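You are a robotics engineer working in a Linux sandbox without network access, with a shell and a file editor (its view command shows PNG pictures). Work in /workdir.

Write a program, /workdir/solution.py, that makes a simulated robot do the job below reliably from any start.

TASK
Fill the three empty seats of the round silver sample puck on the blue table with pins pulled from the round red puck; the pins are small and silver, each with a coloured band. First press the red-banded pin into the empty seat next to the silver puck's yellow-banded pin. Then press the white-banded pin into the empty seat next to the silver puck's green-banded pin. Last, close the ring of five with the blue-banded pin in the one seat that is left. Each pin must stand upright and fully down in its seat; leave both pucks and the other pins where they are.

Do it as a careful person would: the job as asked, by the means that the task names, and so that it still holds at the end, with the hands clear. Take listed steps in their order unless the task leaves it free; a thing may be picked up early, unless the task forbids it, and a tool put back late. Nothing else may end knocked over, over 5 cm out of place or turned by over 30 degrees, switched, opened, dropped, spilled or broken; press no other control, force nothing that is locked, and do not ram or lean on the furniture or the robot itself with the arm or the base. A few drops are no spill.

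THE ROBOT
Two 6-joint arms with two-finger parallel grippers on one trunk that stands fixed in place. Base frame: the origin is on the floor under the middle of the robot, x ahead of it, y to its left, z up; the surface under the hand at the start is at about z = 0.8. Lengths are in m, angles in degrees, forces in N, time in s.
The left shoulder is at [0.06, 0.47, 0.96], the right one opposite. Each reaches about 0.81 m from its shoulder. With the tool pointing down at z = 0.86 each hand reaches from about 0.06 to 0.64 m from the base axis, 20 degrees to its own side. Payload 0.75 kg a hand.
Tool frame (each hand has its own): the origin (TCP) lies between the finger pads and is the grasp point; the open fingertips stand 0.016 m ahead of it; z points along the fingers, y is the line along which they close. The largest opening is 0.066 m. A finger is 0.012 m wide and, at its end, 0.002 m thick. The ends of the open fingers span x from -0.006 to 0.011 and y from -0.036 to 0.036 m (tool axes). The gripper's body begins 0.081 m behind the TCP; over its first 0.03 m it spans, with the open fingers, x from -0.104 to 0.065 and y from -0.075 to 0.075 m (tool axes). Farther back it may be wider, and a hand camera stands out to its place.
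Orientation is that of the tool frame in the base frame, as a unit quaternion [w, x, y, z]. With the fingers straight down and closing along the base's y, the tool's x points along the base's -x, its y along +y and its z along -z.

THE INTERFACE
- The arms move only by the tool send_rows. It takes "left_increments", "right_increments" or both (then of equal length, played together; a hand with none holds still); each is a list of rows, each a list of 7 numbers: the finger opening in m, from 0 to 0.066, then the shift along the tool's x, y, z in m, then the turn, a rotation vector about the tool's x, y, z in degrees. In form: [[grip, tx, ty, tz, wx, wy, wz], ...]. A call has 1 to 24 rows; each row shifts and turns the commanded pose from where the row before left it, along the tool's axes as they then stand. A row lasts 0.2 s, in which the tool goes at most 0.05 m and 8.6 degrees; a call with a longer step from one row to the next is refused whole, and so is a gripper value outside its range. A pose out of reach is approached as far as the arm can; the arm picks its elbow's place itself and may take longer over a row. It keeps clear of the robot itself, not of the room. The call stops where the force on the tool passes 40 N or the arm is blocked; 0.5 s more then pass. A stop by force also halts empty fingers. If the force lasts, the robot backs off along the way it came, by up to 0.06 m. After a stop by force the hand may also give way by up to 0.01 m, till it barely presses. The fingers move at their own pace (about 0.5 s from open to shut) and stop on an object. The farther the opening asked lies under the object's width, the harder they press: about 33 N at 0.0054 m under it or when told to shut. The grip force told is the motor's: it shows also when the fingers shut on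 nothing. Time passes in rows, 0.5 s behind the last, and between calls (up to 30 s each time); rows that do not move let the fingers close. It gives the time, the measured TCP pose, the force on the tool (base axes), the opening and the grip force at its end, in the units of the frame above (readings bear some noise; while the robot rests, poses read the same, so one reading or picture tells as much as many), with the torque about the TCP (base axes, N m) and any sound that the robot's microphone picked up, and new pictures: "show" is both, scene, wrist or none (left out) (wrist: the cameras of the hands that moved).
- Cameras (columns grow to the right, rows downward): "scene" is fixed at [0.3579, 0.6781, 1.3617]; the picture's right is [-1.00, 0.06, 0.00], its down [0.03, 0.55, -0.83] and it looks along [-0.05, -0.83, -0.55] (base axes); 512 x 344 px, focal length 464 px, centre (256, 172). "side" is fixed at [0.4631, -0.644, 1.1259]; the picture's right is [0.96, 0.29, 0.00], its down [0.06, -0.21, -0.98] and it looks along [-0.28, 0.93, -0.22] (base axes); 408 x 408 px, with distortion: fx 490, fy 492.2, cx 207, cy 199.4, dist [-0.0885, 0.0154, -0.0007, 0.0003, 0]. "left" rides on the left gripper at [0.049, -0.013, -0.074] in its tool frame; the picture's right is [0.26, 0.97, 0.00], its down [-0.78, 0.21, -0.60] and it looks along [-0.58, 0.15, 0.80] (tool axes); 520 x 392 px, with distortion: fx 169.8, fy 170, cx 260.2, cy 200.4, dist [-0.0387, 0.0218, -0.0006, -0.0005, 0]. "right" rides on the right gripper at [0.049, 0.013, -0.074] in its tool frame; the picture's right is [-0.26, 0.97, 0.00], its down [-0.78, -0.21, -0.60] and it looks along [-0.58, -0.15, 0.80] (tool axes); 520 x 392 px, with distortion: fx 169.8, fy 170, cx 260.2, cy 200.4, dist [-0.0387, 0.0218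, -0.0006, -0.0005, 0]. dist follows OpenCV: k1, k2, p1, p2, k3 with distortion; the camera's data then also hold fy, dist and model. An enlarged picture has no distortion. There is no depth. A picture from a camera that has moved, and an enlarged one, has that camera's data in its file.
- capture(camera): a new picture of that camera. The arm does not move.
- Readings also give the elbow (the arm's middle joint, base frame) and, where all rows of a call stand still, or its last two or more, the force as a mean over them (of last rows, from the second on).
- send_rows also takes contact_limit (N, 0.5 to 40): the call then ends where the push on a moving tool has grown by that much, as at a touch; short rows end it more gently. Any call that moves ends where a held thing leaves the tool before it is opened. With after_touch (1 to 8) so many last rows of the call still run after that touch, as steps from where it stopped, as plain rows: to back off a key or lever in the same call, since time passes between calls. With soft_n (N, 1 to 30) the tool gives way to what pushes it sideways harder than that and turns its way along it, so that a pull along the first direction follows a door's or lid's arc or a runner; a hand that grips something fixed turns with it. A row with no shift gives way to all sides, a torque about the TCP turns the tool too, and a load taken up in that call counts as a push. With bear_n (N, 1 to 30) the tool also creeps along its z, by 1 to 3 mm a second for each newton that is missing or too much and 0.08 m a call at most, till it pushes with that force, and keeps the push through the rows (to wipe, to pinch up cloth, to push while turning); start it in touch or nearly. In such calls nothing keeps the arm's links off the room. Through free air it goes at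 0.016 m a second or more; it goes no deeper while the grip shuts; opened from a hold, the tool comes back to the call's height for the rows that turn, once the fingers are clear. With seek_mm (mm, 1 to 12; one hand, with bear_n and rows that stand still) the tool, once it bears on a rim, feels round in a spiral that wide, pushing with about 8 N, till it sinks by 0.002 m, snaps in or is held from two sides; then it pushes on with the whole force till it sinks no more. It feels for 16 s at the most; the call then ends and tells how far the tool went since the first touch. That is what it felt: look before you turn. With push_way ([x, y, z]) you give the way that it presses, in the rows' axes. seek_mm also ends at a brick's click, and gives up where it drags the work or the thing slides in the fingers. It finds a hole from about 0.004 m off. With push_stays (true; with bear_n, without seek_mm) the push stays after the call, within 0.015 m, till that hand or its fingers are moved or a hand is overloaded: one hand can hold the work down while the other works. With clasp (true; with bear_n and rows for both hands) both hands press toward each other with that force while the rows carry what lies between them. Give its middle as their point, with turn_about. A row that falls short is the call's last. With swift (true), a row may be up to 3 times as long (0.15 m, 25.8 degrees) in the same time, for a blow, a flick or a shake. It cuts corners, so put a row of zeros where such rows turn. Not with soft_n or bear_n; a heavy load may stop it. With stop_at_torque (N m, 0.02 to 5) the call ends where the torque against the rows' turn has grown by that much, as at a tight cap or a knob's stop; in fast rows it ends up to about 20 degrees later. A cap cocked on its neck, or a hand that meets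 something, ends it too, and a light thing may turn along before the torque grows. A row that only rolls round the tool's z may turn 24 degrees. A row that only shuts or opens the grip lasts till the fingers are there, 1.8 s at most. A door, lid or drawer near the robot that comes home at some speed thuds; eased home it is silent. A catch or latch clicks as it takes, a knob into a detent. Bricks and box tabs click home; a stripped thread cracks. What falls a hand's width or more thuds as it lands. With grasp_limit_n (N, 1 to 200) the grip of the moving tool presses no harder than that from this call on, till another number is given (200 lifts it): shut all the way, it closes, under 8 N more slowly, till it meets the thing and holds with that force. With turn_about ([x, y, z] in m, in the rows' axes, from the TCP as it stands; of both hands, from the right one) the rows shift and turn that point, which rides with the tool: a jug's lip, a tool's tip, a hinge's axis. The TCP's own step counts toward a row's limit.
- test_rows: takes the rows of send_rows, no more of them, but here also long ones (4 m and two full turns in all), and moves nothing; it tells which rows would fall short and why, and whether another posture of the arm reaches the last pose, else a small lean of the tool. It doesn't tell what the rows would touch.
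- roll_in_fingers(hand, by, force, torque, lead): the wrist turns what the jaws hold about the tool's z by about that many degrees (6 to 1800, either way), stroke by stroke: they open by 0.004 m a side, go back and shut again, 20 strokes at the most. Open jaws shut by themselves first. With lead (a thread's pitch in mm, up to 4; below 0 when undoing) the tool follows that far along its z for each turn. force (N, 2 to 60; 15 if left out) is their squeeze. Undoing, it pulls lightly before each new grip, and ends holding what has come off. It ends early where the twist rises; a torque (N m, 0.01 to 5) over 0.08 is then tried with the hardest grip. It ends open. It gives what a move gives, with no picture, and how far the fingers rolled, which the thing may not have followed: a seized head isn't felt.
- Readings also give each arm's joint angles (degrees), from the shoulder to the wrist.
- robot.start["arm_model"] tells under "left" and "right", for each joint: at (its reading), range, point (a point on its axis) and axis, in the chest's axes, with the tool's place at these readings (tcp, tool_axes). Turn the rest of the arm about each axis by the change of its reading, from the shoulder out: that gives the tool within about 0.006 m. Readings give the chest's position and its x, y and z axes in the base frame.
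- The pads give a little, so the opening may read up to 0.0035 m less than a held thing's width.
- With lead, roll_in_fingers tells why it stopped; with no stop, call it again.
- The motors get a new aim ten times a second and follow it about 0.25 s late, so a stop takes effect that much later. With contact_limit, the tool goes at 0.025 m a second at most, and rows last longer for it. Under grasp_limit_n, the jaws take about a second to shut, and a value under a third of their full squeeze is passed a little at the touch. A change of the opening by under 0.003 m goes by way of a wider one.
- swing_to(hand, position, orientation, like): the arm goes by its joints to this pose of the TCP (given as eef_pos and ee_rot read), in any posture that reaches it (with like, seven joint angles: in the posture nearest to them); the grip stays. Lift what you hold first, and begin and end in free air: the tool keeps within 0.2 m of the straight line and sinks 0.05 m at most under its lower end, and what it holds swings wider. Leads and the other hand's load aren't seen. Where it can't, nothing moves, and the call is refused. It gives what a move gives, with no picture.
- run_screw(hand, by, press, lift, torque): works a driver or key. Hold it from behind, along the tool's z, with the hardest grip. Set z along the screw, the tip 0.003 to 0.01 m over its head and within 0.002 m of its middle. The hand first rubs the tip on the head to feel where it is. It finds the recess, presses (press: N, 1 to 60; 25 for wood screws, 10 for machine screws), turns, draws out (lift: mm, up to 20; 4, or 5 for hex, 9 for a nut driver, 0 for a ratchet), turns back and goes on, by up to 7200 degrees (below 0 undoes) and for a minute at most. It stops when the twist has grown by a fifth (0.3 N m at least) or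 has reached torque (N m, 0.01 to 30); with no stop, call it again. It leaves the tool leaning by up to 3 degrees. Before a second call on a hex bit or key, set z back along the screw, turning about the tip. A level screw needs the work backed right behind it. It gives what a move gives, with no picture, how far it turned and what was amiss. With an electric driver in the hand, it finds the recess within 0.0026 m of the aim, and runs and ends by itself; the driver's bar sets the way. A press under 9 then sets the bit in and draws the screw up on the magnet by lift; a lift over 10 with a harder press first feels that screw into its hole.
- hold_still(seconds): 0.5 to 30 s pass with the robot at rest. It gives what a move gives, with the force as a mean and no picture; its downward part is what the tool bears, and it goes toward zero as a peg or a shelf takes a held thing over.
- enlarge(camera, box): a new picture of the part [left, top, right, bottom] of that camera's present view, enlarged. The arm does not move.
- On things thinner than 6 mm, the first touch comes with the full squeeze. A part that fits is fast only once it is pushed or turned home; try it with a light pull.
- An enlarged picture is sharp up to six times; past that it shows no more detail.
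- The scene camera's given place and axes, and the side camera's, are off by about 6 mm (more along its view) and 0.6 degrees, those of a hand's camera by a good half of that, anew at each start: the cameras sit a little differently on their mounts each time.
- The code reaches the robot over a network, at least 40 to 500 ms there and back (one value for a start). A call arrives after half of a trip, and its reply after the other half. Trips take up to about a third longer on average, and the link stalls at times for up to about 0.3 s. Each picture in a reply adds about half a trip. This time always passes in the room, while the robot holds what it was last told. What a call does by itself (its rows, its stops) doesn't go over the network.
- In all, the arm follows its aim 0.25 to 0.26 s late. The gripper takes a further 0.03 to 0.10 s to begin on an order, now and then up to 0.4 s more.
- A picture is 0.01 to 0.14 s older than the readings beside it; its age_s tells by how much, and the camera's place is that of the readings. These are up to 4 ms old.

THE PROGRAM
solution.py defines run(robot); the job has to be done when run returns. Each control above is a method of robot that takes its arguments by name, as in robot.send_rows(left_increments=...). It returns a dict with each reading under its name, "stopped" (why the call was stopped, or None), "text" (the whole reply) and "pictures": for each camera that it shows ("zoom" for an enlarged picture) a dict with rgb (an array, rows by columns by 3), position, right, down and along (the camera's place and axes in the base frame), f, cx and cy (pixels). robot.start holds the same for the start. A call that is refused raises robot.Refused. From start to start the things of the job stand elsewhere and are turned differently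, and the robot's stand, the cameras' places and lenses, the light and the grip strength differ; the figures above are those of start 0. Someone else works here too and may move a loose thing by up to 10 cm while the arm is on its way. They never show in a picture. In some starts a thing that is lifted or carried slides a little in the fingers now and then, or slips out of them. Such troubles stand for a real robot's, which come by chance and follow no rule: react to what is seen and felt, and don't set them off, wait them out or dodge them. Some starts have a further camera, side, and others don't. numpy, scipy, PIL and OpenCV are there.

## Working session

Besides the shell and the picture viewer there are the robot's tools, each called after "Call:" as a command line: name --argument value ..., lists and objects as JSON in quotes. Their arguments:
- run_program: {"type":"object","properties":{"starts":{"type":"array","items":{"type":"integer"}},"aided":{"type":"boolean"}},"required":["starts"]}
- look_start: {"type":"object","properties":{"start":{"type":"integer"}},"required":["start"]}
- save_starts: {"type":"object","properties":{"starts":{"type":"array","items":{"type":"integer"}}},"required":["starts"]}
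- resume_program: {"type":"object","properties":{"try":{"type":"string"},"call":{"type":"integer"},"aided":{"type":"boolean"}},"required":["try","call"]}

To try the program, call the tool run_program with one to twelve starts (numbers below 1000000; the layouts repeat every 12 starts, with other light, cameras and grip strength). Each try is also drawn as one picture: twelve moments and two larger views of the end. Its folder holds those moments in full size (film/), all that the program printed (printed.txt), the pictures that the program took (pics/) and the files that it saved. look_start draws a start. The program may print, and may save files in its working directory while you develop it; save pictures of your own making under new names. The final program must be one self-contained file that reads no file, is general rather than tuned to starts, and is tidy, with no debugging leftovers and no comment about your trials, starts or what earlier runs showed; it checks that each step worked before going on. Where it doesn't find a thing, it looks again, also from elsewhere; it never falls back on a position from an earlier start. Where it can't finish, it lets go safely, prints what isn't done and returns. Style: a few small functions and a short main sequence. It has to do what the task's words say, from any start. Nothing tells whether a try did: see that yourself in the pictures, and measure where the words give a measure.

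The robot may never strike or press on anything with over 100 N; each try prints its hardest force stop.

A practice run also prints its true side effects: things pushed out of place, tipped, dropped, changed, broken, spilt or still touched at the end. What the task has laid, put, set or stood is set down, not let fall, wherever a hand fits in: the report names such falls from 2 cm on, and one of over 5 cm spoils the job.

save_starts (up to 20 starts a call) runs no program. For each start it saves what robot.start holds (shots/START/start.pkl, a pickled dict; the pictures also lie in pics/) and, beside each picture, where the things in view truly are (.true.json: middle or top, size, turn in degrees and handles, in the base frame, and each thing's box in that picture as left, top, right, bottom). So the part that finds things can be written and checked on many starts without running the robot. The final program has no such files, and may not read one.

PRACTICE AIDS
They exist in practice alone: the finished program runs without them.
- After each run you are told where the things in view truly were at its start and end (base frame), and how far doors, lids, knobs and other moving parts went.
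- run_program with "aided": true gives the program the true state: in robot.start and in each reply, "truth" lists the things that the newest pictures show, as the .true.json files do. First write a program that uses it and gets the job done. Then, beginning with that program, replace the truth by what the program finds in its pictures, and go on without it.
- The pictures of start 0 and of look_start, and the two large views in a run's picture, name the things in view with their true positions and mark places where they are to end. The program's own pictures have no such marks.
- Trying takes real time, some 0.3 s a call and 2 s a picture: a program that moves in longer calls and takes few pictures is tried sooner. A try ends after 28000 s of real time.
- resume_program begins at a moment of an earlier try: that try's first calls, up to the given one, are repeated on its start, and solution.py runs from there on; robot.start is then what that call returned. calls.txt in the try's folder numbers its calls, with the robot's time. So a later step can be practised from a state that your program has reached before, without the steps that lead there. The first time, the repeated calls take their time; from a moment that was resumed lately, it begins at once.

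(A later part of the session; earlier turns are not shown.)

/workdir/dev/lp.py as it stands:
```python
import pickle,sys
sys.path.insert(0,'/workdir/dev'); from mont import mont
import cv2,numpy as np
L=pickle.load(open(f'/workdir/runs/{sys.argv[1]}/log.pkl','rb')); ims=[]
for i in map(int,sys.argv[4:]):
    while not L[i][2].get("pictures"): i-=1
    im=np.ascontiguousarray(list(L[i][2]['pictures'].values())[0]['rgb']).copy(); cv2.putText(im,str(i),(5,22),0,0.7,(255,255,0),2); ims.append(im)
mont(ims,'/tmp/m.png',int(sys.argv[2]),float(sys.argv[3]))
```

Call:
run_program --starts '[20,21,22,23,24,25,26,27,28,29,30,31]' --aided true

```text
start 20: the program ran to its end; ended at 332 s after 162 calls; force stops 0; side effects: none; picture: runs/016_start20/film.png
truly, at the start (base frame, m): red sample pin middle [0.485, -0.165, 0.831], turned -90.0 degrees; seat of the silver sample puck top [0.5, 0.045, 0.822], turned 66.0 degrees; white sample pin middle [0.465, -0.151, 0.831], turned -90.0 degrees; seat of the silver sample puck top [0.539, 0.054, 0.822], turned 66.0 degrees; blue sample pin middle [0.505, -0.151, 0.831], turned -90.0 degrees; seat of the silver sample puck top [0.523, 0.035, 0.822], turned 66.0 degrees; yellow sample pin middle [0.502, 0.07, 0.831], turned 66.0 degrees; yellow sample pin middle [0.473, -0.127, 0.831], turned -90.0 degrees; green sample pin middle [0.497, -0.127, 0.831], turned -90.0 degrees; red sample puck middle [0.485, -0.144, 0.812], turned -90.0 degrees; green sample pin middle [0.526, 0.075, 0.831], turned 66.0 degrees; silver sample puck middle [0.518, 0.056, 0.812], turned 66.0 degrees; tool head middle [0.705, -0.204, 0.825], turned 147.0 degrees; left shutter lamp middle [0.702, -0.423, 0.885], turned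 -90.0 degrees; x-ray lamp middle [0.663, -0.5, 0.885], turned -90.0 degrees
truly, at the end (base frame, m): red sample pin middle [0.501, 0.047, 0.831], turned -101.0 degrees; seat of the silver sample puck top [0.5, 0.046, 0.822], turned 69.0 degrees; white sample pin middle [0.54, 0.057, 0.831], turned -50.0 degrees; seat of the silver sample puck top [0.539, 0.057, 0.822], turned 69.0 degrees; blue sample pin middle [0.523, 0.037, 0.831], turned -36.0 degrees; seat of the silver sample puck top [0.523, 0.037, 0.822], turned 69.0 degrees; yellow sample pin middle [0.502, 0.071, 0.831], turned 69.0 degrees; silver sample puck middle [0.518, 0.058, 0.812], turned 69.0 degrees; green sample pin middle [0.526, 0.077, 0.831], turned 69.0 degrees; yellow sample pin middle [0.469, -0.132, 0.831], turned -82.0 degrees; green sample pin middle [0.493, -0.128, 0.831], turned -82.0 degrees; red sample puck middle [0.483, -0.147, 0.812], turned -82.0 degrees; tool head middle [0.705, -0.204, 0.825], turned 147.0 degrees; right shutter button middle [0.838, -0.01, 0.863], slid to -0.0 (shut 0.0, open 0.003); scan button middle [0.838, -0.1, 0.863], slid to -0.0 (shut 0.0, open 0.003); left shutter button middle [0.838, 0.08, 0.863], slid to -0.0 (shut 0.0, open 0.003)
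truly, parts that move: right shutter button slides from 0 (shut) to 3 (open) mm: -0 at the start, -0 to -0 on the way, -0 at the end; left shutter button slides from 0 (shut) to 3 (open) mm: -0 at the start, -0 to -0 on the way, -0 at the end; scan button slides from 0 (shut) to 3 (open) mm: -0 at the start, -0 to -0 on the way, -0 at the end; x-ray off button slides from 0 (shut) to 3 (open) mm: -0 at the start, -0 to -0 on the way, -0 at the end

start 21: the program ran to its end; ended at 276 s after 149 calls; force stops 0; side effects: puck a pin white is still touched; picture: runs/016_start21/film.png
truly, at the start (base frame, m): red sample pin middle [0.385, -0.301, 0.831], turned -90.0 degrees; seat of the silver sample puck top [0.451, -0.194, 0.822], turned -174.0 degrees; white sample pin middle [0.365, -0.287, 0.831], turned -90.0 degrees; seat of the silver sample puck top [0.424, -0.164, 0.822], turned -174.0 degrees; blue sample pin middle [0.405, -0.287, 0.831], turned -90.0 degrees; seat of the silver sample puck top [0.449, -0.169, 0.822], turned -174.0 degrees; yellow sample pin middle [0.373, -0.263, 0.831], turned -90.0 degrees; green sample pin middle [0.397, -0.263, 0.831], turned -90.0 degrees; red sample puck middle [0.385, -0.28, 0.812], turned -90.0 degrees; x-ray lamp middle [0.563, -0.55, 0.885], turned -90.0 degrees; left shutter lamp middle [0.602, -0.473, 0.885], turned -90.0 degrees; yellow sample pin middle [0.429, -0.204, 0.831], turned -174.0 degrees; green sample pin middle [0.412, -0.185, 0.831], turned -174.0 degrees; silver sample puck middle [0.433, -0.183, 0.812], turned -174.0 degrees; hex key middle [0.6, 0.655, 0.802], turned -10.0 degrees; left mirror knob middle [0.69, -0.488, 1.039], turned to 0.0 degrees (shut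 -150.0, open 150.0)
truly, at the end (base frame, m): red sample pin middle [0.453, -0.191, 0.831], turned -83.0 degrees; seat of the silver sample puck top [0.452, -0.191, 0.822], turned -176.0 degrees; white sample pin middle [0.431, -0.177, 0.876], turned -84.0 degrees; seat of the silver sample puck top [0.427, -0.16, 0.822], turned -176.0 degrees; blue sample pin middle [0.404, -0.292, 0.831], turned -97.0 degrees; seat of the silver sample puck top [0.451, -0.166, 0.822], turned -176.0 degrees; green sample pin middle [0.414, -0.181, 0.831], turned -176.0 degrees; yellow sample pin middle [0.429, -0.2, 0.831], turned -176.0 degrees; silver sample puck middle [0.434, -0.18, 0.812], turned -176.0 degrees; green sample pin middle [0.399, -0.268, 0.831], turned -97.0 degrees; yellow sample pin middle [0.374, -0.265, 0.831], turned -97.0 degrees; red sample puck middle [0.385, -0.283, 0.812], turned -97.0 degrees; tool head middle [0.605, -0.254, 0.825], turned 147.0 degrees; right shutter button middle [0.738, -0.06, 0.863], slid to -0.0 (shut 0.0, open 0.003); left shutter lamp middle [0.602, -0.473, 0.885], turned -90.0 degrees; left shutter button middle [0.738, 0.03, 0.863], slid to -0.0 (shut 0.0, open 0.003)
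truly, parts that move: left mirror knob turns from -150 (shut) to 150 (open) degrees: 0 at the start, 0 to 0 on the way, 0 at the end; left shutter button slides from 0 (shut) to 3 (open) mm: -0 at the start, -0 to -0 on the way, -0 at the end; x-ray off button slides from 0 (shut) to 3 (open) mm: -0 at the start, -0 to -0 on the way, -0 at the end; right shutter button slides from 0 (shut) to 3 (open) mm: -0 at the start, -0 to -0 on the way, -0 at the end
Lost white the hand does not settle
EXC <run_path>.Trouble: the silver puck's yellow and green pins are not seen

start 22: the program ran to its end; ended at 328 s after 162 calls; force stops 0; side effects: none; picture: runs/016_start22/film.png
truly, at the start (base frame, m): red sample pin middle [0.457, -0.121, 0.831], turned -90.0 degrees; seat of the silver sample puck top [0.397, 0.057, 0.822], turned 126.0 degrees; white sample pin middle [0.437, -0.106, 0.831], turned -90.0 degrees; seat of the silver sample puck top [0.409, 0.095, 0.822], turned 126.0 degrees; blue sample pin middle [0.477, -0.106, 0.831], turned -90.0 degrees; seat of the silver sample puck top [0.417, 0.071, 0.822], turned 126.0 degrees; green sample pin middle [0.385, 0.095, 0.831], turned 126.0 degrees; yellow sample pin middle [0.377, 0.072, 0.831], turned 126.0 degrees; silver sample puck middle [0.397, 0.078, 0.812], turned 126.0 degrees; yellow sample pin middle [0.445, -0.083, 0.831], turned -90.0 degrees; green sample pin middle [0.469, -0.083, 0.831], turned -90.0 degrees; red sample puck middle [0.457, -0.1, 0.812], turned -90.0 degrees; tool head middle [0.605, -0.254, 0.825], turned 147.0 degrees; x-ray off button middle [0.738, 0.12, 0.863], slid to -0.0 (shut 0.0, open 0.003); x-ray start button middle [0.738, 0.21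, 0.863], slid to -0.0 (shut 0.0, open 0.003); left shutter button middle [0.738, 0.03, 0.863], slid to -0.0 (shut 0.0, open 0.003)
truly, at the end (base frame, m): red sample pin middle [0.403, 0.061, 0.831], turned -72.0 degrees; seat of the silver sample puck top [0.402, 0.061, 0.822], turned 129.0 degrees; white sample pin middle [0.413, 0.099, 0.831], turned -54.0 degrees; seat of the silver sample puck top [0.413, 0.099, 0.822], turned 129.0 degrees; blue sample pin middle [0.422, 0.077, 0.831], turned -70.0 degrees; seat of the silver sample puck top [0.421, 0.076, 0.822], turned 129.0 degrees; yellow sample pin middle [0.382, 0.074, 0.831], turned 129.0 degrees; green sample pin middle [0.388, 0.098, 0.831], turned 129.0 degrees; silver sample puck middle [0.401, 0.082, 0.812], turned 129.0 degrees; yellow sample pin middle [0.444, -0.082, 0.831], turned -90.0 degrees; green sample pin middle [0.469, -0.081, 0.831], turned -90.0 degrees; red sample puck middle [0.456, -0.099, 0.812], turned -90.0 degrees; tool head middle [0.605, -0.254, 0.825], turned 147.0 degrees; left shutter button middle [0.738, 0.03, 0.863], slid to -0.0 (shut 0.0, open 0.003); right shutter button middle [0.738, -0.06, 0.863], slid to -0.0 (shut 0.0, open 0.003); x-ray off button middle [0.738, 0.12, 0.863], slid to -0.0 (shut 0.0, open 0.003)
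truly, parts that move: x-ray off button slides from 0 (shut) to 3 (open) mm: -0 at the start, -0 to -0 on the way, -0 at the end; x-ray start button slides from 0 (shut) to 3 (open) mm: -0 at the start, -0 to -0 on the way, -0 at the end; left shutter button slides from 0 (shut) to 3 (open) mm: -0 at the start, -0 to -0 on the way, -0 at the end; right shutter button slides from 0 (shut) to 3 (open) mm: -0 at the start, -0 to -0 on the way, -0 at the end; scan button slides from 0 (shut) to 3 (open) mm: -0 at the start, -0 to -0 on the way, -0 at the end

start 23: the program ran to its end; ended at 417 s after 194 calls; force stops 0; side effects: none; picture: runs/016_start23/film.png
truly, at the start (base frame, m): red sample pin middle [0.435, -0.001, 0.831], turned -90.0 degrees; seat of the silver sample puck top [0.443, 0.224, 0.822], turned 22.0 degrees; white sample pin middle [0.415, 0.013, 0.831], turned -90.0 degrees; seat of the silver sample puck top [0.477, 0.203, 0.822], turned 22.0 degrees; blue sample pin middle [0.455, 0.013, 0.831], turned -90.0 degrees; seat of the silver sample puck top [0.452, 0.201, 0.822], turned 22.0 degrees; yellow sample pin middle [0.462, 0.24, 0.831], turned 22.0 degrees; green sample pin middle [0.482, 0.227, 0.831], turned 22.0 degrees; silver sample puck middle [0.463, 0.219, 0.812], turned 22.0 degrees; yellow sample pin middle [0.423, 0.037, 0.831], turned -90.0 degrees; red sample puck middle [0.435, 0.02, 0.812], turned -90.0 degrees; green sample pin middle [0.447, 0.037, 0.831], turned -90.0 degrees; tool head middle [0.655, -0.204, 0.825], turned 147.0 degrees
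truly, at the end (base frame, m): red sample pin middle [0.443, 0.223, 0.831], turned -62.0 degrees; seat of the silver sample puck top [0.443, 0.223, 0.822], turned 22.0 degrees; white sample pin middle [0.477, 0.202, 0.831], turned -65.0 degrees; seat of the silver sample puck top [0.477, 0.202, 0.822], turned 22.0 degrees; blue sample pin middle [0.453, 0.2, 0.831], turned -71.0 degrees; seat of the silver sample puck top [0.452, 0.201, 0.822], turned 22.0 degrees; yellow sample pin middle [0.461, 0.239, 0.831], turned 22.0 degrees; green sample pin middle [0.482, 0.226, 0.831], turned 22.0 degrees; silver sample puck middle [0.463, 0.218, 0.812], turned 22.0 degrees; yellow sample pin middle [0.421, 0.038, 0.831], turned -89.0 degrees; green sample pin middle [0.445, 0.038, 0.831], turned -89.0 degrees; red sample puck middle [0.433, 0.021, 0.812], turned -89.0 degrees; x-ray lamp middle [0.613, -0.5, 0.885], turned -90.0 degrees; table top drawer middle [0.486, 0.475, 0.646], slid to 0.0 (shut 0.0, open 0.34); right shutter lamp middle [0.599, -0.576, 0.885], turned -90.0 degrees; left shutter lamp middle [0.652, -0.423, 0.885], turned -90.0 degrees
truly, parts that move: cream cable tag turns from -70 (shut) to 70 (open) degrees: -0 at the start, -0 to -0 on the way, -0 at the end; yellow cable tag turns from -70 (shut) to 70 (open) degrees: 0 at the start, 0 to 0 on the way, 0 at the end; table top drawer slides from 0 (shut) to 340 (open) mm: 0 at the start, 0 to 0 on the way, 0 at the end; x-ray start button slides from 0 (shut) to 3 (open) mm: -0 at the start, -0 to -0 on the way, -0 at the end; x-ray off button slides from 0 (shut) to 3 (open) mm: -0 at the start, -0 to -0 on the way, -0 at the end; left shutter button slides from 0 (shut) to 3 (open) mm: -0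 at the start, -0 to -0 on the way, -0 at the end; right shutter button slides from 0 (shut) to 3 (open) mm: -0 at the start, -0 to -0 on the way, -0 at the end; scan button slides from 0 (shut) to 3 (open) mm: -0 at the start, -0 to -0 on the way, -0 at the end

start 24: the program ran to its end; ended at 377 s after 198 calls; force stops 0; side effects: none; picture: runs/016_start24/film.png
truly, at the start (base frame, m): red sample pin middle [0.37, -0.071, 0.831], turned -90.0 degrees; seat of the silver sample puck top [0.456, 0.213, 0.822], turned -90.0 degrees; white sample pin middle [0.35, -0.057, 0.831], turned -90.0 degrees; seat of the silver sample puck top [0.424, 0.189, 0.822], turned -90.0 degrees; blue sample pin middle [0.39, -0.057, 0.831], turned -90.0 degrees; seat of the silver sample puck top [0.432, 0.213, 0.822], turned -90.0 degrees; yellow sample pin middle [0.358, -0.033, 0.831], turned -90.0 degrees; green sample pin middle [0.382, -0.033, 0.831], turned -90.0 degrees; red sample puck middle [0.37, -0.05, 0.812], turned -90.0 degrees; green sample pin middle [0.444, 0.175, 0.831], turned -90.0 degrees; yellow sample pin middle [0.464, 0.189, 0.831], turned -90.0 degrees; silver sample puck middle [0.444, 0.196, 0.812], turned -90.0 degrees
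truly, at the end (base frame, m): red sample pin middle [0.456, 0.215, 0.831], turned -46.0 degrees; seat of the silver sample puck top [0.456, 0.216, 0.822], turned -83.0 degrees; white sample pin middle [0.428, 0.189, 0.831], turned -68.0 degrees; seat of the silver sample puck top [0.427, 0.189, 0.822], turned -83.0 degrees; blue sample pin middle [0.432, 0.213, 0.831], turned -66.0 degrees; seat of the silver sample puck top [0.432, 0.213, 0.822], turned -83.0 degrees; green sample pin middle [0.448, 0.177, 0.831], turned -83.0 degrees; yellow sample pin middle [0.466, 0.194, 0.831], turned -83.0 degrees; silver sample puck middle [0.446, 0.198, 0.812], turned -83.0 degrees; yellow sample pin middle [0.36, -0.031, 0.831], turned -91.0 degrees; green sample pin middle [0.385, -0.032, 0.831], turned -91.0 degrees; red sample puck middle [0.372, -0.049, 0.812], turned -91.0 degrees; x-ray lamp middle [0.613, -0.5, 0.885], turned -90.0 degrees; right shutter lamp middle [0.599, -0.576, 0.885], turned -90.0 degrees; table top drawer middle [0.486, 0.475, 0.646], slid to 0.0 (shut 0.0, open 0.34); left shutter lamp middle [0.652, -0.423, 0.885], turned -90.0 degrees
truly, parts that move: cream cable tag turns from -70 (shut) to 70 (open) degrees: -0 at the start, -0 to -0 on the way, -0 at the end; table top drawer slides from 0 (shut) to 340 (open) mm: 0 at the start, 0 to 0 on the way, 0 at the end; x-ray start button slides from 0 (shut) to 3 (open) mm: -0 at the start, -0 to -0 on the way, -0 at the end; x-ray off button slides from 0 (shut) to 3 (open) mm: -0 at the start, -0 to -0 on the way, -0 at the end; left shutter button slides from 0 (shut) to 3 (open) mm: -0 at the start, -0 to -0 on the way, -0 at the end; right shutter button slides from 0 (shut) to 3 (open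) mm: -0 at the start, -0 to -0 on the way, -0 at the end; scan button slides from 0 (shut) to 3 (open) mm: -0 at the start, -0 to -0 on the way, -0 at the end

start 25: the program ran to its end; ended at 381 s after 164 calls; force stops 0; side effects: none; picture: runs/016_start25/film.png
truly, at the start (base frame, m): red sample pin middle [0.485, -0.082, 0.831], turned -90.0 degrees; seat of the silver sample puck top [0.559, 0.055, 0.822], turned -23.0 degrees; white sample pin middle [0.465, -0.067, 0.831], turned -90.0 degrees; seat of the silver sample puck top [0.568, 0.016, 0.822], turned -23.0 degrees; blue sample pin middle [0.505, -0.067, 0.831], turned -90.0 degrees; seat of the silver sample puck top [0.55, 0.032, 0.822], turned -23.0 degrees; cream cable tag middle [0.468, -0.804, 0.834], turned to -0.0 degrees (shut -70.0, open 70.0); round disc middle [0.479, -0.968, 1.023], turned -90.0 degrees; ring lid middle [0.479, -0.968, 1.005], turned -90.0 degrees; yellow cable tag middle [0.481, -0.798, 0.825], turned to 0.0 degrees (shut -70.0, open 70.0); yellow sample pin middle [0.473, -0.044, 0.831], turned -90.0 degrees; green sample pin middle [0.497, -0.044, 0.831], turned -90.0 degrees; red sample puck middle [0.485, -0.061, 0.812], turned -90.0 degrees; spot lamp lead middle [0.649, -0.741, 0.883]; right shutter lamp middle [0.649, -0.626, 0.885], turned -90.0 degrees; yellow sample pin middle [0.584, 0.053, 0.831], turned -23.0 degrees
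truly, at the end (base frame, m): red sample pin middle [0.559, 0.052, 0.831], turned -116.0 degrees; seat of the silver sample puck top [0.559, 0.053, 0.822], turned -21.0 degrees; white sample pin middle [0.569, 0.014, 0.831], turned -90.0 degrees; seat of the silver sample puck top [0.569, 0.014, 0.822], turned -21.0 degrees; blue sample pin middle [0.551, 0.029, 0.831], turned -40.0 degrees; seat of the silver sample puck top [0.55, 0.03, 0.822], turned -21.0 degrees; yellow sample pin middle [0.583, 0.051, 0.831], turned -21.0 degrees; silver sample puck middle [0.57, 0.035, 0.812], turned -21.0 degrees; green sample pin middle [0.59, 0.027, 0.831], turned -21.0 degrees; green sample pin middle [0.498, -0.047, 0.831], turned -94.0 degrees; yellow sample pin middle [0.473, -0.045, 0.831], turned -94.0 degrees; red sample puck middle [0.485, -0.063, 0.812], turned -94.0 degrees; x-ray off button middle [0.838, 0.12, 0.863], slid to -0.0 (shut 0.0, open 0.003); left shutter button middle [0.838, 0.03, 0.863], slid to -0.0 (shut 0.0, open 0.003); x-ray start button middle [0.838, 0.21, 0.863], slid to -0.0 (shut 0.0, open 0.003); right shutter button middle [0.838, -0.06, 0.863], slid to -0.0 (shut 0.0, open 0.003)
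truly, parts that move: cream cable tag turns from -70 (shut) to 70 (open) degrees: -0 at the start, -0 to -0 on the way, -0 at the end; yellow cable tag turns from -70 (shut) to 70 (open) degrees: 0 at the start, 0 to 0 on the way, 0 at the end; left shutter button slides from 0 (shut) to 3 (open) mm: -0 at the start, -0 to -0 on the way, -0 at the end; x-ray off button slides from 0 (shut) to 3 (open) mm: -0 at the start, -0 to -0 on the way, -0 at the end; right shutter button slides from 0 (shut) to 3 (open) mm: -0 at the start, -0 to -0 on the way, -0 at the end; x-ray start button slides from 0 (shut) to 3 (open) mm: -0 at the start, -0 to -0 on the way, -0 at the end

start 26: the program ran to its end; ended at 36 s after 13 calls; force stops 0; side effects: none; picture: runs/016_start26/film.png
truly, at the start (base frame, m): red sample pin middle [0.385, -0.163, 0.831], turned -90.0 degrees; seat of the silver sample puck top [0.401, 0.146, 0.822], turned -127.0 degrees; white sample pin middle [0.365, -0.148, 0.831], turned -90.0 degrees; seat of the silver sample puck top [0.361, 0.147, 0.822], turned -127.0 degrees; blue sample pin middle [0.405, -0.148, 0.831], turned -90.0 degrees; seat of the silver sample puck top [0.381, 0.161, 0.822], turned -127.0 degrees; yellow sample pin middle [0.373, -0.125, 0.831], turned -90.0 degrees; green sample pin middle [0.397, -0.125, 0.831], turned -90.0 degrees; red sample puck middle [0.385, -0.142, 0.812], turned -90.0 degrees; green sample pin middle [0.368, 0.123, 0.831], turned -127.0 degrees; yellow sample pin middle [0.393, 0.123, 0.831], turned -127.0 degrees; silver sample puck middle [0.381, 0.14, 0.812], turned -127.0 degrees; tool head middle [0.605, -0.254, 0.825], turned 147.0 degrees; scan button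 middle [0.738, -0.15, 0.863], slid to -0.0 (shut 0.0, open 0.003); right shutter button middle [0.738, -0.06, 0.863], slid to -0.0 (shut 0.0, open 0.003); x-ray off button middle [0.738, 0.12, 0.863], slid to -0.0 (shut 0.0, open 0.003)
truly, at the end (base frame, m): red sample pin middle [0.385, -0.163, 0.831], turned -90.0 degrees; seat of the silver sample puck top [0.401, 0.146, 0.822], turned -127.0 degrees; white sample pin middle [0.365, -0.148, 0.831], turned -90.0 degrees; seat of the silver sample puck top [0.361, 0.147, 0.822], turned -127.0 degrees; blue sample pin middle [0.405, -0.148, 0.831], turned -90.0 degrees; seat of the silver sample puck top [0.381, 0.161, 0.822], turned -127.0 degrees; yellow sample pin middle [0.373, -0.125, 0.831], turned -90.0 degrees; green sample pin middle [0.397, -0.125, 0.831], turned -90.0 degrees; red sample puck middle [0.385, -0.142, 0.812], turned -90.0 degrees; tool head middle [0.605, -0.254, 0.825], turned 147.0 degrees; yellow sample pin middle [0.393, 0.123, 0.831], turned -127.0 degrees; green sample pin middle [0.368, 0.123, 0.831], turned -127.0 degrees; silver sample puck middle [0.381, 0.14, 0.812], turned -127.0 degrees; scan button middle [0.738, -0.15, 0.863], slid to -0.0 (shut 0.0, open 0.003); right shutter button middle [0.738, -0.06, 0.863], slid to -0.0 (shut 0.0, open 0.003); left shutter button middle [0.738, 0.03, 0.863], slid to -0.0 (shut 0.0, open 0.003)
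truly, parts that move: scan button slides from 0 (shut) to 3 (open) mm: -0 at the start, -0 to -0 on the way, -0 at the end; right shutter button slides from 0 (shut) to 3 (open) mm: -0 at the start, -0 to -0 on the way, -0 at the end; x-ray off button slides from 0 (shut) to 3 (open) mm: -0 at the start, -0 to -0 on the way, -0 at the end; left shutter button slides from 0 (shut) to 3 (open) mm: -0 at the start, -0 to -0 on the way, -0 at the end; x-ray start button slides from 0 (shut) to 3 (open) mm: -0 at the start, -0 to -0 on the way, -0 at the end; table top drawer slides from 0 (shut) to 340 (open) mm: 0 at the start, 0 to 0 on the way, 0 at the end
EXC <run_path>.Trouble: the silver puck's yellow and green pins are not seen

start 27: the program ran to its end; ended at 356 s after 174 calls; force stops 0; side effects: none; picture: runs/016_start27/film.png
truly, at the start (base frame, m): red sample pin middle [0.385, -0.32, 0.831], turned -90.0 degrees; seat of the silver sample puck top [0.532, -0.059, 0.822], turned -94.0 degrees; white sample pin middle [0.365, -0.305, 0.831], turned -90.0 degrees; seat of the silver sample puck top [0.498, -0.08, 0.822], turned -94.0 degrees; blue sample pin middle [0.405, -0.305, 0.831], turned -90.0 degrees; seat of the silver sample puck top [0.507, -0.057, 0.822], turned -94.0 degrees; green sample pin middle [0.516, -0.096, 0.831], turned -94.0 degrees; silver sample puck middle [0.518, -0.075, 0.812], turned -94.0 degrees; yellow sample pin middle [0.537, -0.083, 0.831], turned -94.0 degrees; yellow sample pin middle [0.373, -0.282, 0.831], turned -90.0 degrees; green sample pin middle [0.397, -0.282, 0.831], turned -90.0 degrees; red sample puck middle [0.385, -0.299, 0.812], turned -90.0 degrees; left shutter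 lamp middle [0.602, -0.523, 0.885], turned -90.0 degrees; left shutter button middle [0.738, -0.02, 0.863], slid to -0.0 (shut 0.0, open 0.003); x-ray lamp middle [0.564, -0.6, 0.885], turned -90.0 degrees; x-ray off button middle [0.738, 0.07, 0.863], slid to -0.0 (shut 0.0, open 0.003)
truly, at the end (base frame, m): red sample pin middle [0.533, -0.058, 0.831], turned -85.0 degrees; seat of the silver sample puck top [0.532, -0.058, 0.822], turned -95.0 degrees; white sample pin middle [0.499, -0.079, 0.831], turned -81.0 degrees; seat of the silver sample puck top [0.498, -0.079, 0.822], turned -95.0 degrees; blue sample pin middle [0.508, -0.056, 0.831], turned -77.0 degrees; seat of the silver sample puck top [0.508, -0.056, 0.822], turned -95.0 degrees; green sample pin middle [0.398, -0.281, 0.831], turned -93.0 degrees; yellow sample pin middle [0.373, -0.279, 0.831], turned -93.0 degrees; red sample puck middle [0.384, -0.297, 0.812], turned -93.0 degrees; tool head middle [0.605, -0.304, 0.825], turned 147.0 degrees; green sample pin middle [0.517, -0.095, 0.831], turned -95.0 degrees; yellow sample pin middle [0.538, -0.082, 0.831], turned -95.0 degrees; silver sample puck middle [0.519, -0.074, 0.812], turned -95.0 degrees; left shutter lamp middle [0.602, -0.523, 0.885], turned -90.0 degrees; x-ray lamp middle [0.564, -0.6, 0.885], turned -90.0 degrees; scan button middle [0.738, -0.2, 0.863], slid to -0.0 (shut 0.0, open 0.003)
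truly, parts that move: left shutter button slides from 0 (shut) to 3 (open) mm: -0 at the start, -0 to -0 on the way, -0 at the end; x-ray off button slides from 0 (shut) to 3 (open) mm: -0 at the start, -0 to -0 on the way, -0 at the end; left mirror knob turns from -150 (shut) to 150 (open) degrees: 0 at the start, 0 to 0 on the way, 0 at the end; right shutter button slides from 0 (shut) to 3 (open) mm: -0 at the start, -0 to -0 on the way, -0 at the end; scan button slides from 0 (shut) to 3 (open) mm: -0 at the start, -0 to -0 on the way, -0 at the end; cold stream switch turns from 0 (shut) to 90 (open) degrees: 90 at the start, 90 to 90 on the way, 90 at the end
EXC <run_path>.Trouble: the blue pin is gone

start 28: the program ran to its end; ended at 302 s after 144 calls; force stops 0; side effects: none; picture: runs/016_start28/film.png
truly, at the start (base frame, m): red sample pin middle [0.435, 0.046, 0.831], turned -90.0 degrees; seat of the silver sample puck top [0.4, 0.173, 0.822], turned 26.0 degrees; white sample pin middle [0.415, 0.061, 0.831], turned -90.0 degrees; seat of the silver sample puck top [0.435, 0.154, 0.822], turned 26.0 degrees; blue sample pin middle [0.455, 0.061, 0.831], turned -90.0 degrees; seat of the silver sample puck top [0.411, 0.151, 0.822], turned 26.0 degrees; yellow sample pin middle [0.423, 0.084, 0.831], turned -90.0 degrees; red sample puck middle [0.435, 0.067, 0.812], turned -90.0 degrees; green sample pin middle [0.447, 0.084, 0.831], turned -90.0 degrees; yellow sample pin middle [0.418, 0.19, 0.831], turned 26.0 degrees; green sample pin middle [0.44, 0.178, 0.831], turned 26.0 degrees; silver sample puck middle [0.421, 0.169, 0.812], turned 26.0 degrees; tool head middle [0.655, -0.254, 0.825], turned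 147.0 degrees
truly, at the end (base frame, m): red sample pin middle [0.399, 0.171, 0.831], turned -78.0 degrees; seat of the silver sample puck top [0.4, 0.172, 0.822], turned 26.0 degrees; white sample pin middle [0.436, 0.152, 0.831], turned -75.0 degrees; seat of the silver sample puck top [0.435, 0.153, 0.822], turned 26.0 degrees; blue sample pin middle [0.411, 0.15, 0.831], turned -83.0 degrees; seat of the silver sample puck top [0.411, 0.149, 0.822], turned 26.0 degrees; yellow sample pin middle [0.418, 0.189, 0.831], turned 26.0 degrees; green sample pin middle [0.439, 0.177, 0.831], turned 26.0 degrees; silver sample puck middle [0.421, 0.168, 0.812], turned 26.0 degrees; yellow sample pin middle [0.423, 0.082, 0.831], turned -85.0 degrees; green sample pin middle [0.447, 0.084, 0.831], turned -85.0 degrees; red sample puck middle [0.436, 0.066, 0.812], turned -85.0 degrees; table top drawer middle [0.486, 0.425, 0.646], slid to 0.0 (shut 0.0, open 0.34); x-ray lamp middle [0.614, -0.55, 0.885], turned -90.0 degrees; left shutter lamp middle [0.652, -0.473, 0.885], turned -90.0 degrees; right shutter lamp middle [0.599, -0.626, 0.885], turned -90.0 degrees
truly, parts that move: table top drawer slides from 0 (shut) to 340 (open) mm: 0 at the start, 0 to 0 on the way, 0 at the end; x-ray start button slides from 0 (shut) to 3 (open) mm: -0 at the start, -0 to -0 on the way, -0 at the end; x-ray off button slides from 0 (shut) to 3 (open) mm: -0 at the start, -0 to -0 on the way, -0 at the end; left shutter button slides from 0 (shut) to 3 (open) mm: -0 at the start, -0 to -0 on the way, -0 at the end; right shutter button slides from 0 (shut) to 3 (open) mm: -0 at the start, -0 to -0 on the way, -0 at the end

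start 29: the program ran to its end; ended at 303 s after 150 calls; force stops 0; side effects: none; picture: runs/016_start29/film.png
truly, at the start (base frame, m): red sample pin middle [0.485, 0.033, 0.831], turned -90.0 degrees; seat of the silver sample puck top [0.483, 0.245, 0.822], turned 100.0 degrees; white sample pin middle [0.465, 0.047, 0.831], turned -90.0 degrees; seat of the silver sample puck top [0.511, 0.274, 0.822], turned 100.0 degrees; blue sample pin middle [0.505, 0.047, 0.831], turned -90.0 degrees; seat of the silver sample puck top [0.507, 0.249, 0.822], turned 100.0 degrees; yellow sample pin middle [0.473, 0.071, 0.831], turned -90.0 degrees; red sample puck middle [0.485, 0.054, 0.812], turned -90.0 degrees; green sample pin middle [0.497, 0.071, 0.831], turned -90.0 degrees; yellow sample pin middle [0.471, 0.267, 0.831], turned 100.0 degrees; green sample pin middle [0.489, 0.285, 0.831], turned 100.0 degrees; silver sample puck middle [0.492, 0.264, 0.812], turned 100.0 degrees
truly, at the end (base frame, m): red sample pin middle [0.481, 0.239, 0.831], turned -71.0 degrees; seat of the silver sample puck top [0.481, 0.239, 0.822], turned 100.0 degrees; white sample pin middle [0.509, 0.267, 0.831], turned -61.0 degrees; seat of the silver sample puck top [0.509, 0.268, 0.822], turned 100.0 degrees; blue sample pin middle [0.506, 0.243, 0.831], turned -66.0 degrees; seat of the silver sample puck top [0.505, 0.243, 0.822], turned 100.0 degrees; yellow sample pin middle [0.469, 0.26, 0.831], turned 100.0 degrees; green sample pin middle [0.487, 0.278, 0.831], turned 100.0 degrees; silver sample puck middle [0.49, 0.258, 0.812], turned 100.0 degrees; yellow sample pin middle [0.469, 0.07, 0.831], turned -85.0 degrees; green sample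 pin middle [0.494, 0.072, 0.831], turned -85.0 degrees; red sample puck middle [0.483, 0.054, 0.812], turned -85.0 degrees; table top drawer middle [0.536, 0.425, 0.646], slid to 0.0 (shut 0.0, open 0.34); x-ray lamp middle [0.663, -0.55, 0.885], turned -90.0 degrees; x-ray start button middle [0.838, 0.21, 0.863], slid to -0.0 (shut 0.0, open 0.003)
truly, parts that move: table top drawer slides from 0 (shut) to 340 (open) mm: 0 at the start, 0 to 0 on the way, 0 at the end; x-ray start button slides from 0 (shut) to 3 (open) mm: -0 at the start, -0 to -0 on the way, -0 at the end; x-ray off button slides from 0 (shut) to 3 (open) mm: -0 at the start, -0 to -0 on the way, -0 at the end; left shutter button slides from 0 (shut) to 3 (open) mm: -0 at the start, -0 to -0 on the way, -0 at the end; right shutter button slides from 0 (shut) to 3 (open) mm: -0 at the start, -0 to -0 on the way, -0 at the end

start 30: the program ran to its end; ended at 182 s after 100 calls; force stops 0; side effects: puck a pin red is still touched; picture: runs/016_start30/film.png
truly, at the start (base frame, m): red sample pin middle [0.385, -0.207, 0.831], turned -90.0 degrees; seat of the silver sample puck top [0.415, -0.028, 0.822], turned 81.0 degrees; white sample pin middle [0.365, -0.193, 0.831], turned -90.0 degrees; seat of the silver sample puck top [0.451, -0.01, 0.822], turned 81.0 degrees; blue sample pin middle [0.405, -0.193, 0.831], turned -90.0 degrees; seat of the silver sample puck top [0.44, -0.032, 0.822], turned 81.0 degrees; yellow sample pin middle [0.411, -0.004, 0.831], turned 81.0 degrees; green sample pin middle [0.433, 0.008, 0.831], turned 81.0 degrees; silver sample puck middle [0.43, -0.013, 0.812], turned 81.0 degrees; yellow sample pin middle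 [0.373, -0.169, 0.831], turned -90.0 degrees; green sample pin middle [0.397, -0.169, 0.831], turned -90.0 degrees; red sample puck middle [0.385, -0.186, 0.812], turned -90.0 degrees; left shutter button middle [0.738, -0.02, 0.863], slid to -0.0 (shut 0.0, open 0.003); x-ray off button middle [0.738, 0.07, 0.863], slid to -0.0 (shut 0.0, open 0.003); tool head middle [0.605, -0.304, 0.825], turned 147.0 degrees; right shutter button middle [0.738, -0.11, 0.863], slid to -0.0 (shut 0.0, open 0.003)
truly, at the end (base frame, m): red sample pin middle [0.417, -0.027, 0.867], turned -69.0 degrees; seat of the silver sample puck top [0.417, -0.026, 0.822], turned 81.0 degrees; white sample pin middle [0.364, -0.194, 0.831], turned -88.0 degrees; seat of the silver sample puck top [0.452, -0.008, 0.822], turned 81.0 degrees; blue sample pin middle [0.404, -0.192, 0.831], turned -88.0 degrees; seat of the silver sample puck top [0.441, -0.03, 0.822], turned 81.0 degrees; yellow sample pin middle [0.413, -0.002, 0.831], turned 81.0 degrees; green sample pin middle [0.435, 0.009, 0.831], turned 81.0 degrees; silver sample puck middle [0.432, -0.011, 0.812], turned 81.0 degrees; green sample pin middle [0.396, -0.169, 0.831], turned -88.0 degrees; yellow sample pin middle [0.371, -0.17, 0.831], turned -88.0 degrees; red sample puck middle [0.384, -0.186, 0.812], turned -88.0 degrees; tool head middle [0.605, -0.304, 0.825], turned 147.0 degrees; left shutter button middle [0.738, -0.02, 0.863], slid to -0.0 (shut 0.0, open 0.003); right shutter button middle [0.738, -0.11, 0.863], slid to -0.0 (shut 0.0, open 0.003); x-ray off button middle [0.738, 0.07, 0.863], slid to -0.0 (shut 0.0, open 0.003)
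truly, parts that move: left shutter button slides from 0 (shut) to 3 (open) mm: -0 at the start, -0 to -0 on the way, -0 at the end; x-ray off button slides from 0 (shut) to 3 (open) mm: -0 at the start, -0 to -0 on the way, -0 at the end; right shutter button slides from 0 (shut) to 3 (open) mm: -0 at the start, -0 to -0 on the way, -0 at the end; scan button slides from 0 (shut) to 3 (open) mm: -0 at the start, -0 to -0 on the way, -0 at the end
Lost red the hand does not settle
EXC <run_path>.Trouble: the silver puck is out of reach

start 31: the program ran to its end; ended at 239 s after 96 calls; force stops 4, the hardest at 40 N; side effects: puck a pin white is still touched; picture: runs/016_start31/film.png
truly, at the start (base frame, m): red sample pin middle [0.613, -0.171, 0.831], turned -90.0 degrees; seat of the silver sample puck top [0.519, 0.098, 0.822], turned -10.0 degrees; white sample pin middle [0.593, -0.156, 0.831], turned -90.0 degrees; seat of the silver sample puck top [0.537, 0.062, 0.822], turned -10.0 degrees; blue sample pin middle [0.633, -0.156, 0.831], turned -90.0 degrees; seat of the silver sample puck top [0.515, 0.074, 0.822], turned -10.0 degrees; yellow sample pin middle [0.544, 0.101, 0.831], turned -10.0 degrees; silver sample puck middle [0.534, 0.083, 0.812], turned -10.0 degrees; green sample pin middle [0.555, 0.079, 0.831], turned -10.0 degrees; yellow sample pin middle [0.601, -0.133, 0.831], turned -90.0 degrees; green sample pin middle [0.625, -0.133, 0.831], turned -90.0 degrees; red sample puck middle [0.613, -0.15, 0.812], turned -90.0 degrees
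truly, at the end (base frame, m): red sample pin middle [0.521, 0.1, 0.831], turned -96.0 degrees; seat of the silver sample puck top [0.521, 0.1, 0.822], turned -12.0 degrees; white sample pin middle [0.539, 0.072, 0.879], turned -57.0 degrees; seat of the silver sample puck top [0.537, 0.063, 0.822], turned -12.0 degrees; blue sample pin middle [0.634, -0.156, 0.831], turned -91.0 degrees; seat of the silver sample puck top [0.516, 0.075, 0.822], turned -12.0 degrees; green sample pin middle [0.555, 0.08, 0.831], turned -12.0 degrees; yellow sample pin middle [0.545, 0.102, 0.831], turned -12.0 degrees; silver sample puck middle [0.535, 0.084, 0.812], turned -12.0 degrees; yellow sample pin middle [0.602, -0.132, 0.831], turned -91.0 degrees; green sample pin middle [0.627, -0.133, 0.831], turned -91.0 degrees; red sample puck middle [0.614, -0.149, 0.812], turned -91.0 degrees; x-ray off button middle [0.838, 0.07, 0.863], slid to -0.0 (shut 0.0, open 0.003); left shutter button middle [0.838, -0.02, 0.863], slid to -0.0 (shut 0.0, open 0.003); x-ray start button middle [0.838, 0.16, 0.863], slid to -0.0 (shut 0.0, open 0.003); right shutter button middle [0.838, -0.11, 0.863], slid to -0.0 (shut 0.0, open 0.003)
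truly, parts that move: left shutter button slides from 0 (shut) to 3 (open) mm: -0 at the start, -0 to -0 on the way, -0 at the end; x-ray off button slides from 0 (shut) to 3 (open) mm: -0 at the start, -0 to -0 on the way, -0 at the end; right shutter button slides from 0 (shut) to 3 (open) mm: -0 at the start, -0 to -0 on the way, -0 at the end; x-ray start button slides from 0 (shut) to 3 (open) mm: -0 at the start, -0 to -0 on the way, -0 at the end; scan button slides from 0 (shut) to 3 (open) mm: -0 at the start, -0 to -0 on the way, -0 at the end; table top drawer slides from 0 (shut) to 340 (open) mm: 0 at the start, 0 to 0 on the way, 0 at the end
EXC <run_path>.Trouble: the right arm is blocked
```

```bash
cd /workdir && echo 26; grep -E "seat|fit|survey|tips" runs/016_start26/out.txt | head -9 | cut -c1-120; echo 27;  grep -E "seat|survey s" runs/016_start27/out.txt | tail -30 | grep -A6 -B6 "survey s" | head -8| cut -c1-120; echo 21; grep -E "seat|survey s" runs/016_start21/out.txt | tail -6 | cut -c1-120; grep -E "settle at" runs/016_start21/out.txt | tail -30 | head -12; echo 30; grep -E "settle at|dq" runs/016_start30/out.txt | tail -60 | head -16 | cut -c1-190; tail -12 runs/016_start30/out.txt | head -3 | cut -c1-150
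```

```text
26
  7   tips 0.94 [ 5.71 -0.22 -3.2   0.    0.01  0.07]
  9     fit silver q 0.61 [ 0.13  0.07 -0.17  0.02 -0.14  0.54]
 10     fit silver q 0.62 [-0.19 -0.34 -0.85  0.02  0.01 -0.02]
 10     seat 0 None q 0.24 [107.74 101.74 102.15] [-1.99  0.2  -0.08 -0.72 -0.95]
 10     seat 1 None q 0.22 [139.35 127.91 124.16] [-1.64 -0.05 -0.06 -0.48 -0.79]
 10     seat 2 None q 0.18 [151.62 139.86 134.62] [ 0.62 -3.04 -0.09  1.61  0.8 ]
 10     seat 3 white q 0.38 [236.3  227.55 215.91] [-0.96 -1.22 -0.05  0.15 -1.04]
 10     seat 4 yellow q 0.58 [175.38 129.61  18.73] [-0.01 -0.09  0.02  0.07 -0.12]
 10   survey silver [None, None, None, 'white', 'yellow'] [380.57 125.15 816.06] lean 2.5
27
 79     seat 4 green q 0.58 [ 69.68 134.74  84.63] [ 0.09 -0.06  0.03 -0.63  0.27]
 79   survey silver ['yellow', 'red', None, None, 'green'] [515.54 -79.09 820.91] lean 4.5
126     seat 0 yellow q 0.38 [107.97  98.74  77.93] [-0.67 -0.34 -0.02  0.09 -0.72]
126     seat 1 red q 0.60 [154.61  52.84  48.11] [ 0.71  0.3   0.05 -0.21  0.28]
126     seat 2 None q 0.18 [162.12 163.36 167.96] [-3.1  -1.62 -0.12  1.77 -2.38]
126     seat 3 white q 0.58 [225.79 225.29 220.94] [ 0.98  0.23  0.04  0.33 -0.3 ]
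126     seat 4 green q 0.56 [ 65.93 131.97  82.09] [-0.01 -0.03  0.03 -0.24  0.09]
126   survey silver ['yellow', 'red', None, 'white', 'green'] [518.18 -78.59 819.83] lean 4.7
21
149     seat 0 red q 0.55 [123.48  56.18  50.39] [ 0.71  0.18  0.04 -0.23  0.29]
149     seat 1 None q 0.32 [97.97 94.88 89.37] [-0.16 -0.3  -0.    0.91  0.2 ]
149     seat 2 None q 0.15 [146.24 144.33 142.  ] [-1.76 -1.32 -0.03  0.67 -0.96]
149     seat 3 white q 0.54 [152.18 178.72 151.45] [ 0.08 -0.12  0.02 -0.29  0.57]
149     seat 4 yellow q 0.46 [180.64 158.79 100.98] [0.05 0.16 0.03 0.75 0.68]
149   survey silver ['red', None, None, 'white', 'yellow'] [ 433.29 -182.01  822.47] lean 2.7
 83   settle at [ 1.03 -1.2  24.58] miss 4.28 
 85   settle at [ 1.52 -1.51  9.47] miss 1.37 
 87   settle at [0.84 0.04 5.7 ] miss 0.17 
 89   settle at [ 1.32 -0.42  4.17] miss 0.86 dipped
 91   settle at [ 1.12 -0.06  5.59] miss 0.20 
 93   settle at [-0.17 -0.23  2.95] miss 0.44 dipped
 95   settle at [ 1.08 -0.47  5.99] miss 0.37 
 97   settle at [ 0.12 -0.08  2.99] miss 0.11 dipped
 99   settle at [ 0.78 -0.15  6.05] miss 0.27 
101   settle at [-0.26 -0.09  2.87] miss 0.45 dipped
103   settle at [ 1.29 -0.28  5.55] miss 0.43 
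105   settle at [-0.22 -0.31  2.86] miss 0.50 dipped
30
 39       dq [ 0.    1.55  0.    0.24 -1.25 -0.83] miss [-0.01  0.09 -0.31  0.04  0.37  0.04] sag [-0.02 -0.66 -0.02 -0.05 -0.29  0.05] [0.13 1.14 0.39 0.16 0.18 0.14] 0.58
 40   settle at [ 1.94 -0.06 10.96] miss 0.12 
 41       dq [ 0.    0.54  0.   -0.02 -0.04  0.02] miss [ 0.   -0.31  0.05  0.04 -0.01 -0.06] sag [-0.01 -0.68  0.05 -0.06 -0.38  0.04] [0.13 1.12 0.39 0.16 0.2  0.14] 0.57
 42   settle at [1.31 0.06 8.08] miss 0.15 
 43       dq [0.   1.02 0.   0.   0.   0.  ] miss [ 0.02 -0.61  0.   -0.12 -0.13  0.11] sag [-0.02 -0.6   0.04 -0.07 -0.38  0.05] [0.13 1.19 0.39 0.16 0.2  0.14] 0.57
 44   settle at [0.88 0.05 4.  ] miss 0.44 dipped
 45       dq [0.   0.61 0.   0.   0.   0.  ] miss [-0.02 -0.52 -0.12  0.03 -0.01 -0.01] sag [-0.02 -0.6   0.04 -0.07 -0.38  0.05] [0.13 1.19 0.39 0.16 0.2  0.14] 0.57
 46   settle at [ 1.72 -0.41  3.94] miss 1.35 dipped
 47       dq [ 0.   -0.21  0.    0.17  0.37 -0.59] miss [ 0.02  0.11  0.02  0.04 -0.17 -0.08] sag [-0.02 -0.6   0.04 -0.07 -0.38  0.05] [0.13 1.19 0.39 0.16 0.2  0.14] 0.57
 48   settle at [0.92 0.55 4.72] miss 0.65 
 49       dq [0.   0.68 0.   0.   0.   0.  ] miss [-0.01 -0.54 -0.08 -0.   -0.17 -0.  ] sag [-0.02 -0.63  0.04 -0.08 -0.34  0.07] [0.13 1.21 0.39 0.16 0.21 0.14] 0.57
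 50   settle at [1.49 0.34 3.9 ] miss 1.13 dipped
 51       dq [ 0.   -0.21  0.   -0.15  0.3   0.5 ] miss [-0.   -0.33  0.37 -0.29 -0.25  0.09] sag [-0.02 -0.63  0.04 -0.08 -0.34  0.07] [0.13 1.21 0.39 0.16 0.21 0.14] 0.57
 52   settle at [ 0.53 -0.74  7.  ] miss 0.93 
 53       dq [ 0.    0.15  0.    0.29 -0.17 -1.01] miss [ 0.05  0.27 -0.13 -0.06 -0.16  0.13] sag [-0.02 -0.55 -0.05 -0.01 -0.28  0.05] [0.13 1.14 0.39 0.15 0.22 0.14] 0.57
 54   settle at [1.44 0.08 4.18] miss 0.96 
    try: _run(Spy(robot))
         ~~~~^^^^^^^^^^^^
  File "solution.py", line 776, in run
```

```bash
cd /workdir && python3 - <<'E'
import subprocess,cv2,numpy as np,re
ims=[]
for run,i in (('016_start26',10),('016_start27',None),('016_start21',149),('016_start30',70)):
    if i is None: i=[int(l[:4]) for l in open(f'runs/{run}/out.txt') if 'survey silver' in l][-1]
    subprocess.run(['python3','dev/lp.py',run,'1','1.0',str(i)]); ims.append(cv2.imread('/tmp/m.png'))
h=min(i.shape[0] for i in ims); w=min(i.shape[1] for i in ims); ims=[i[:h,:w] for i in ims]
cv2.imwrite('/tmp/m.png',np.vstack([np.hstack(ims[:2]),np.hstack(ims[2:])]))
E
```

```text
(no output)
```

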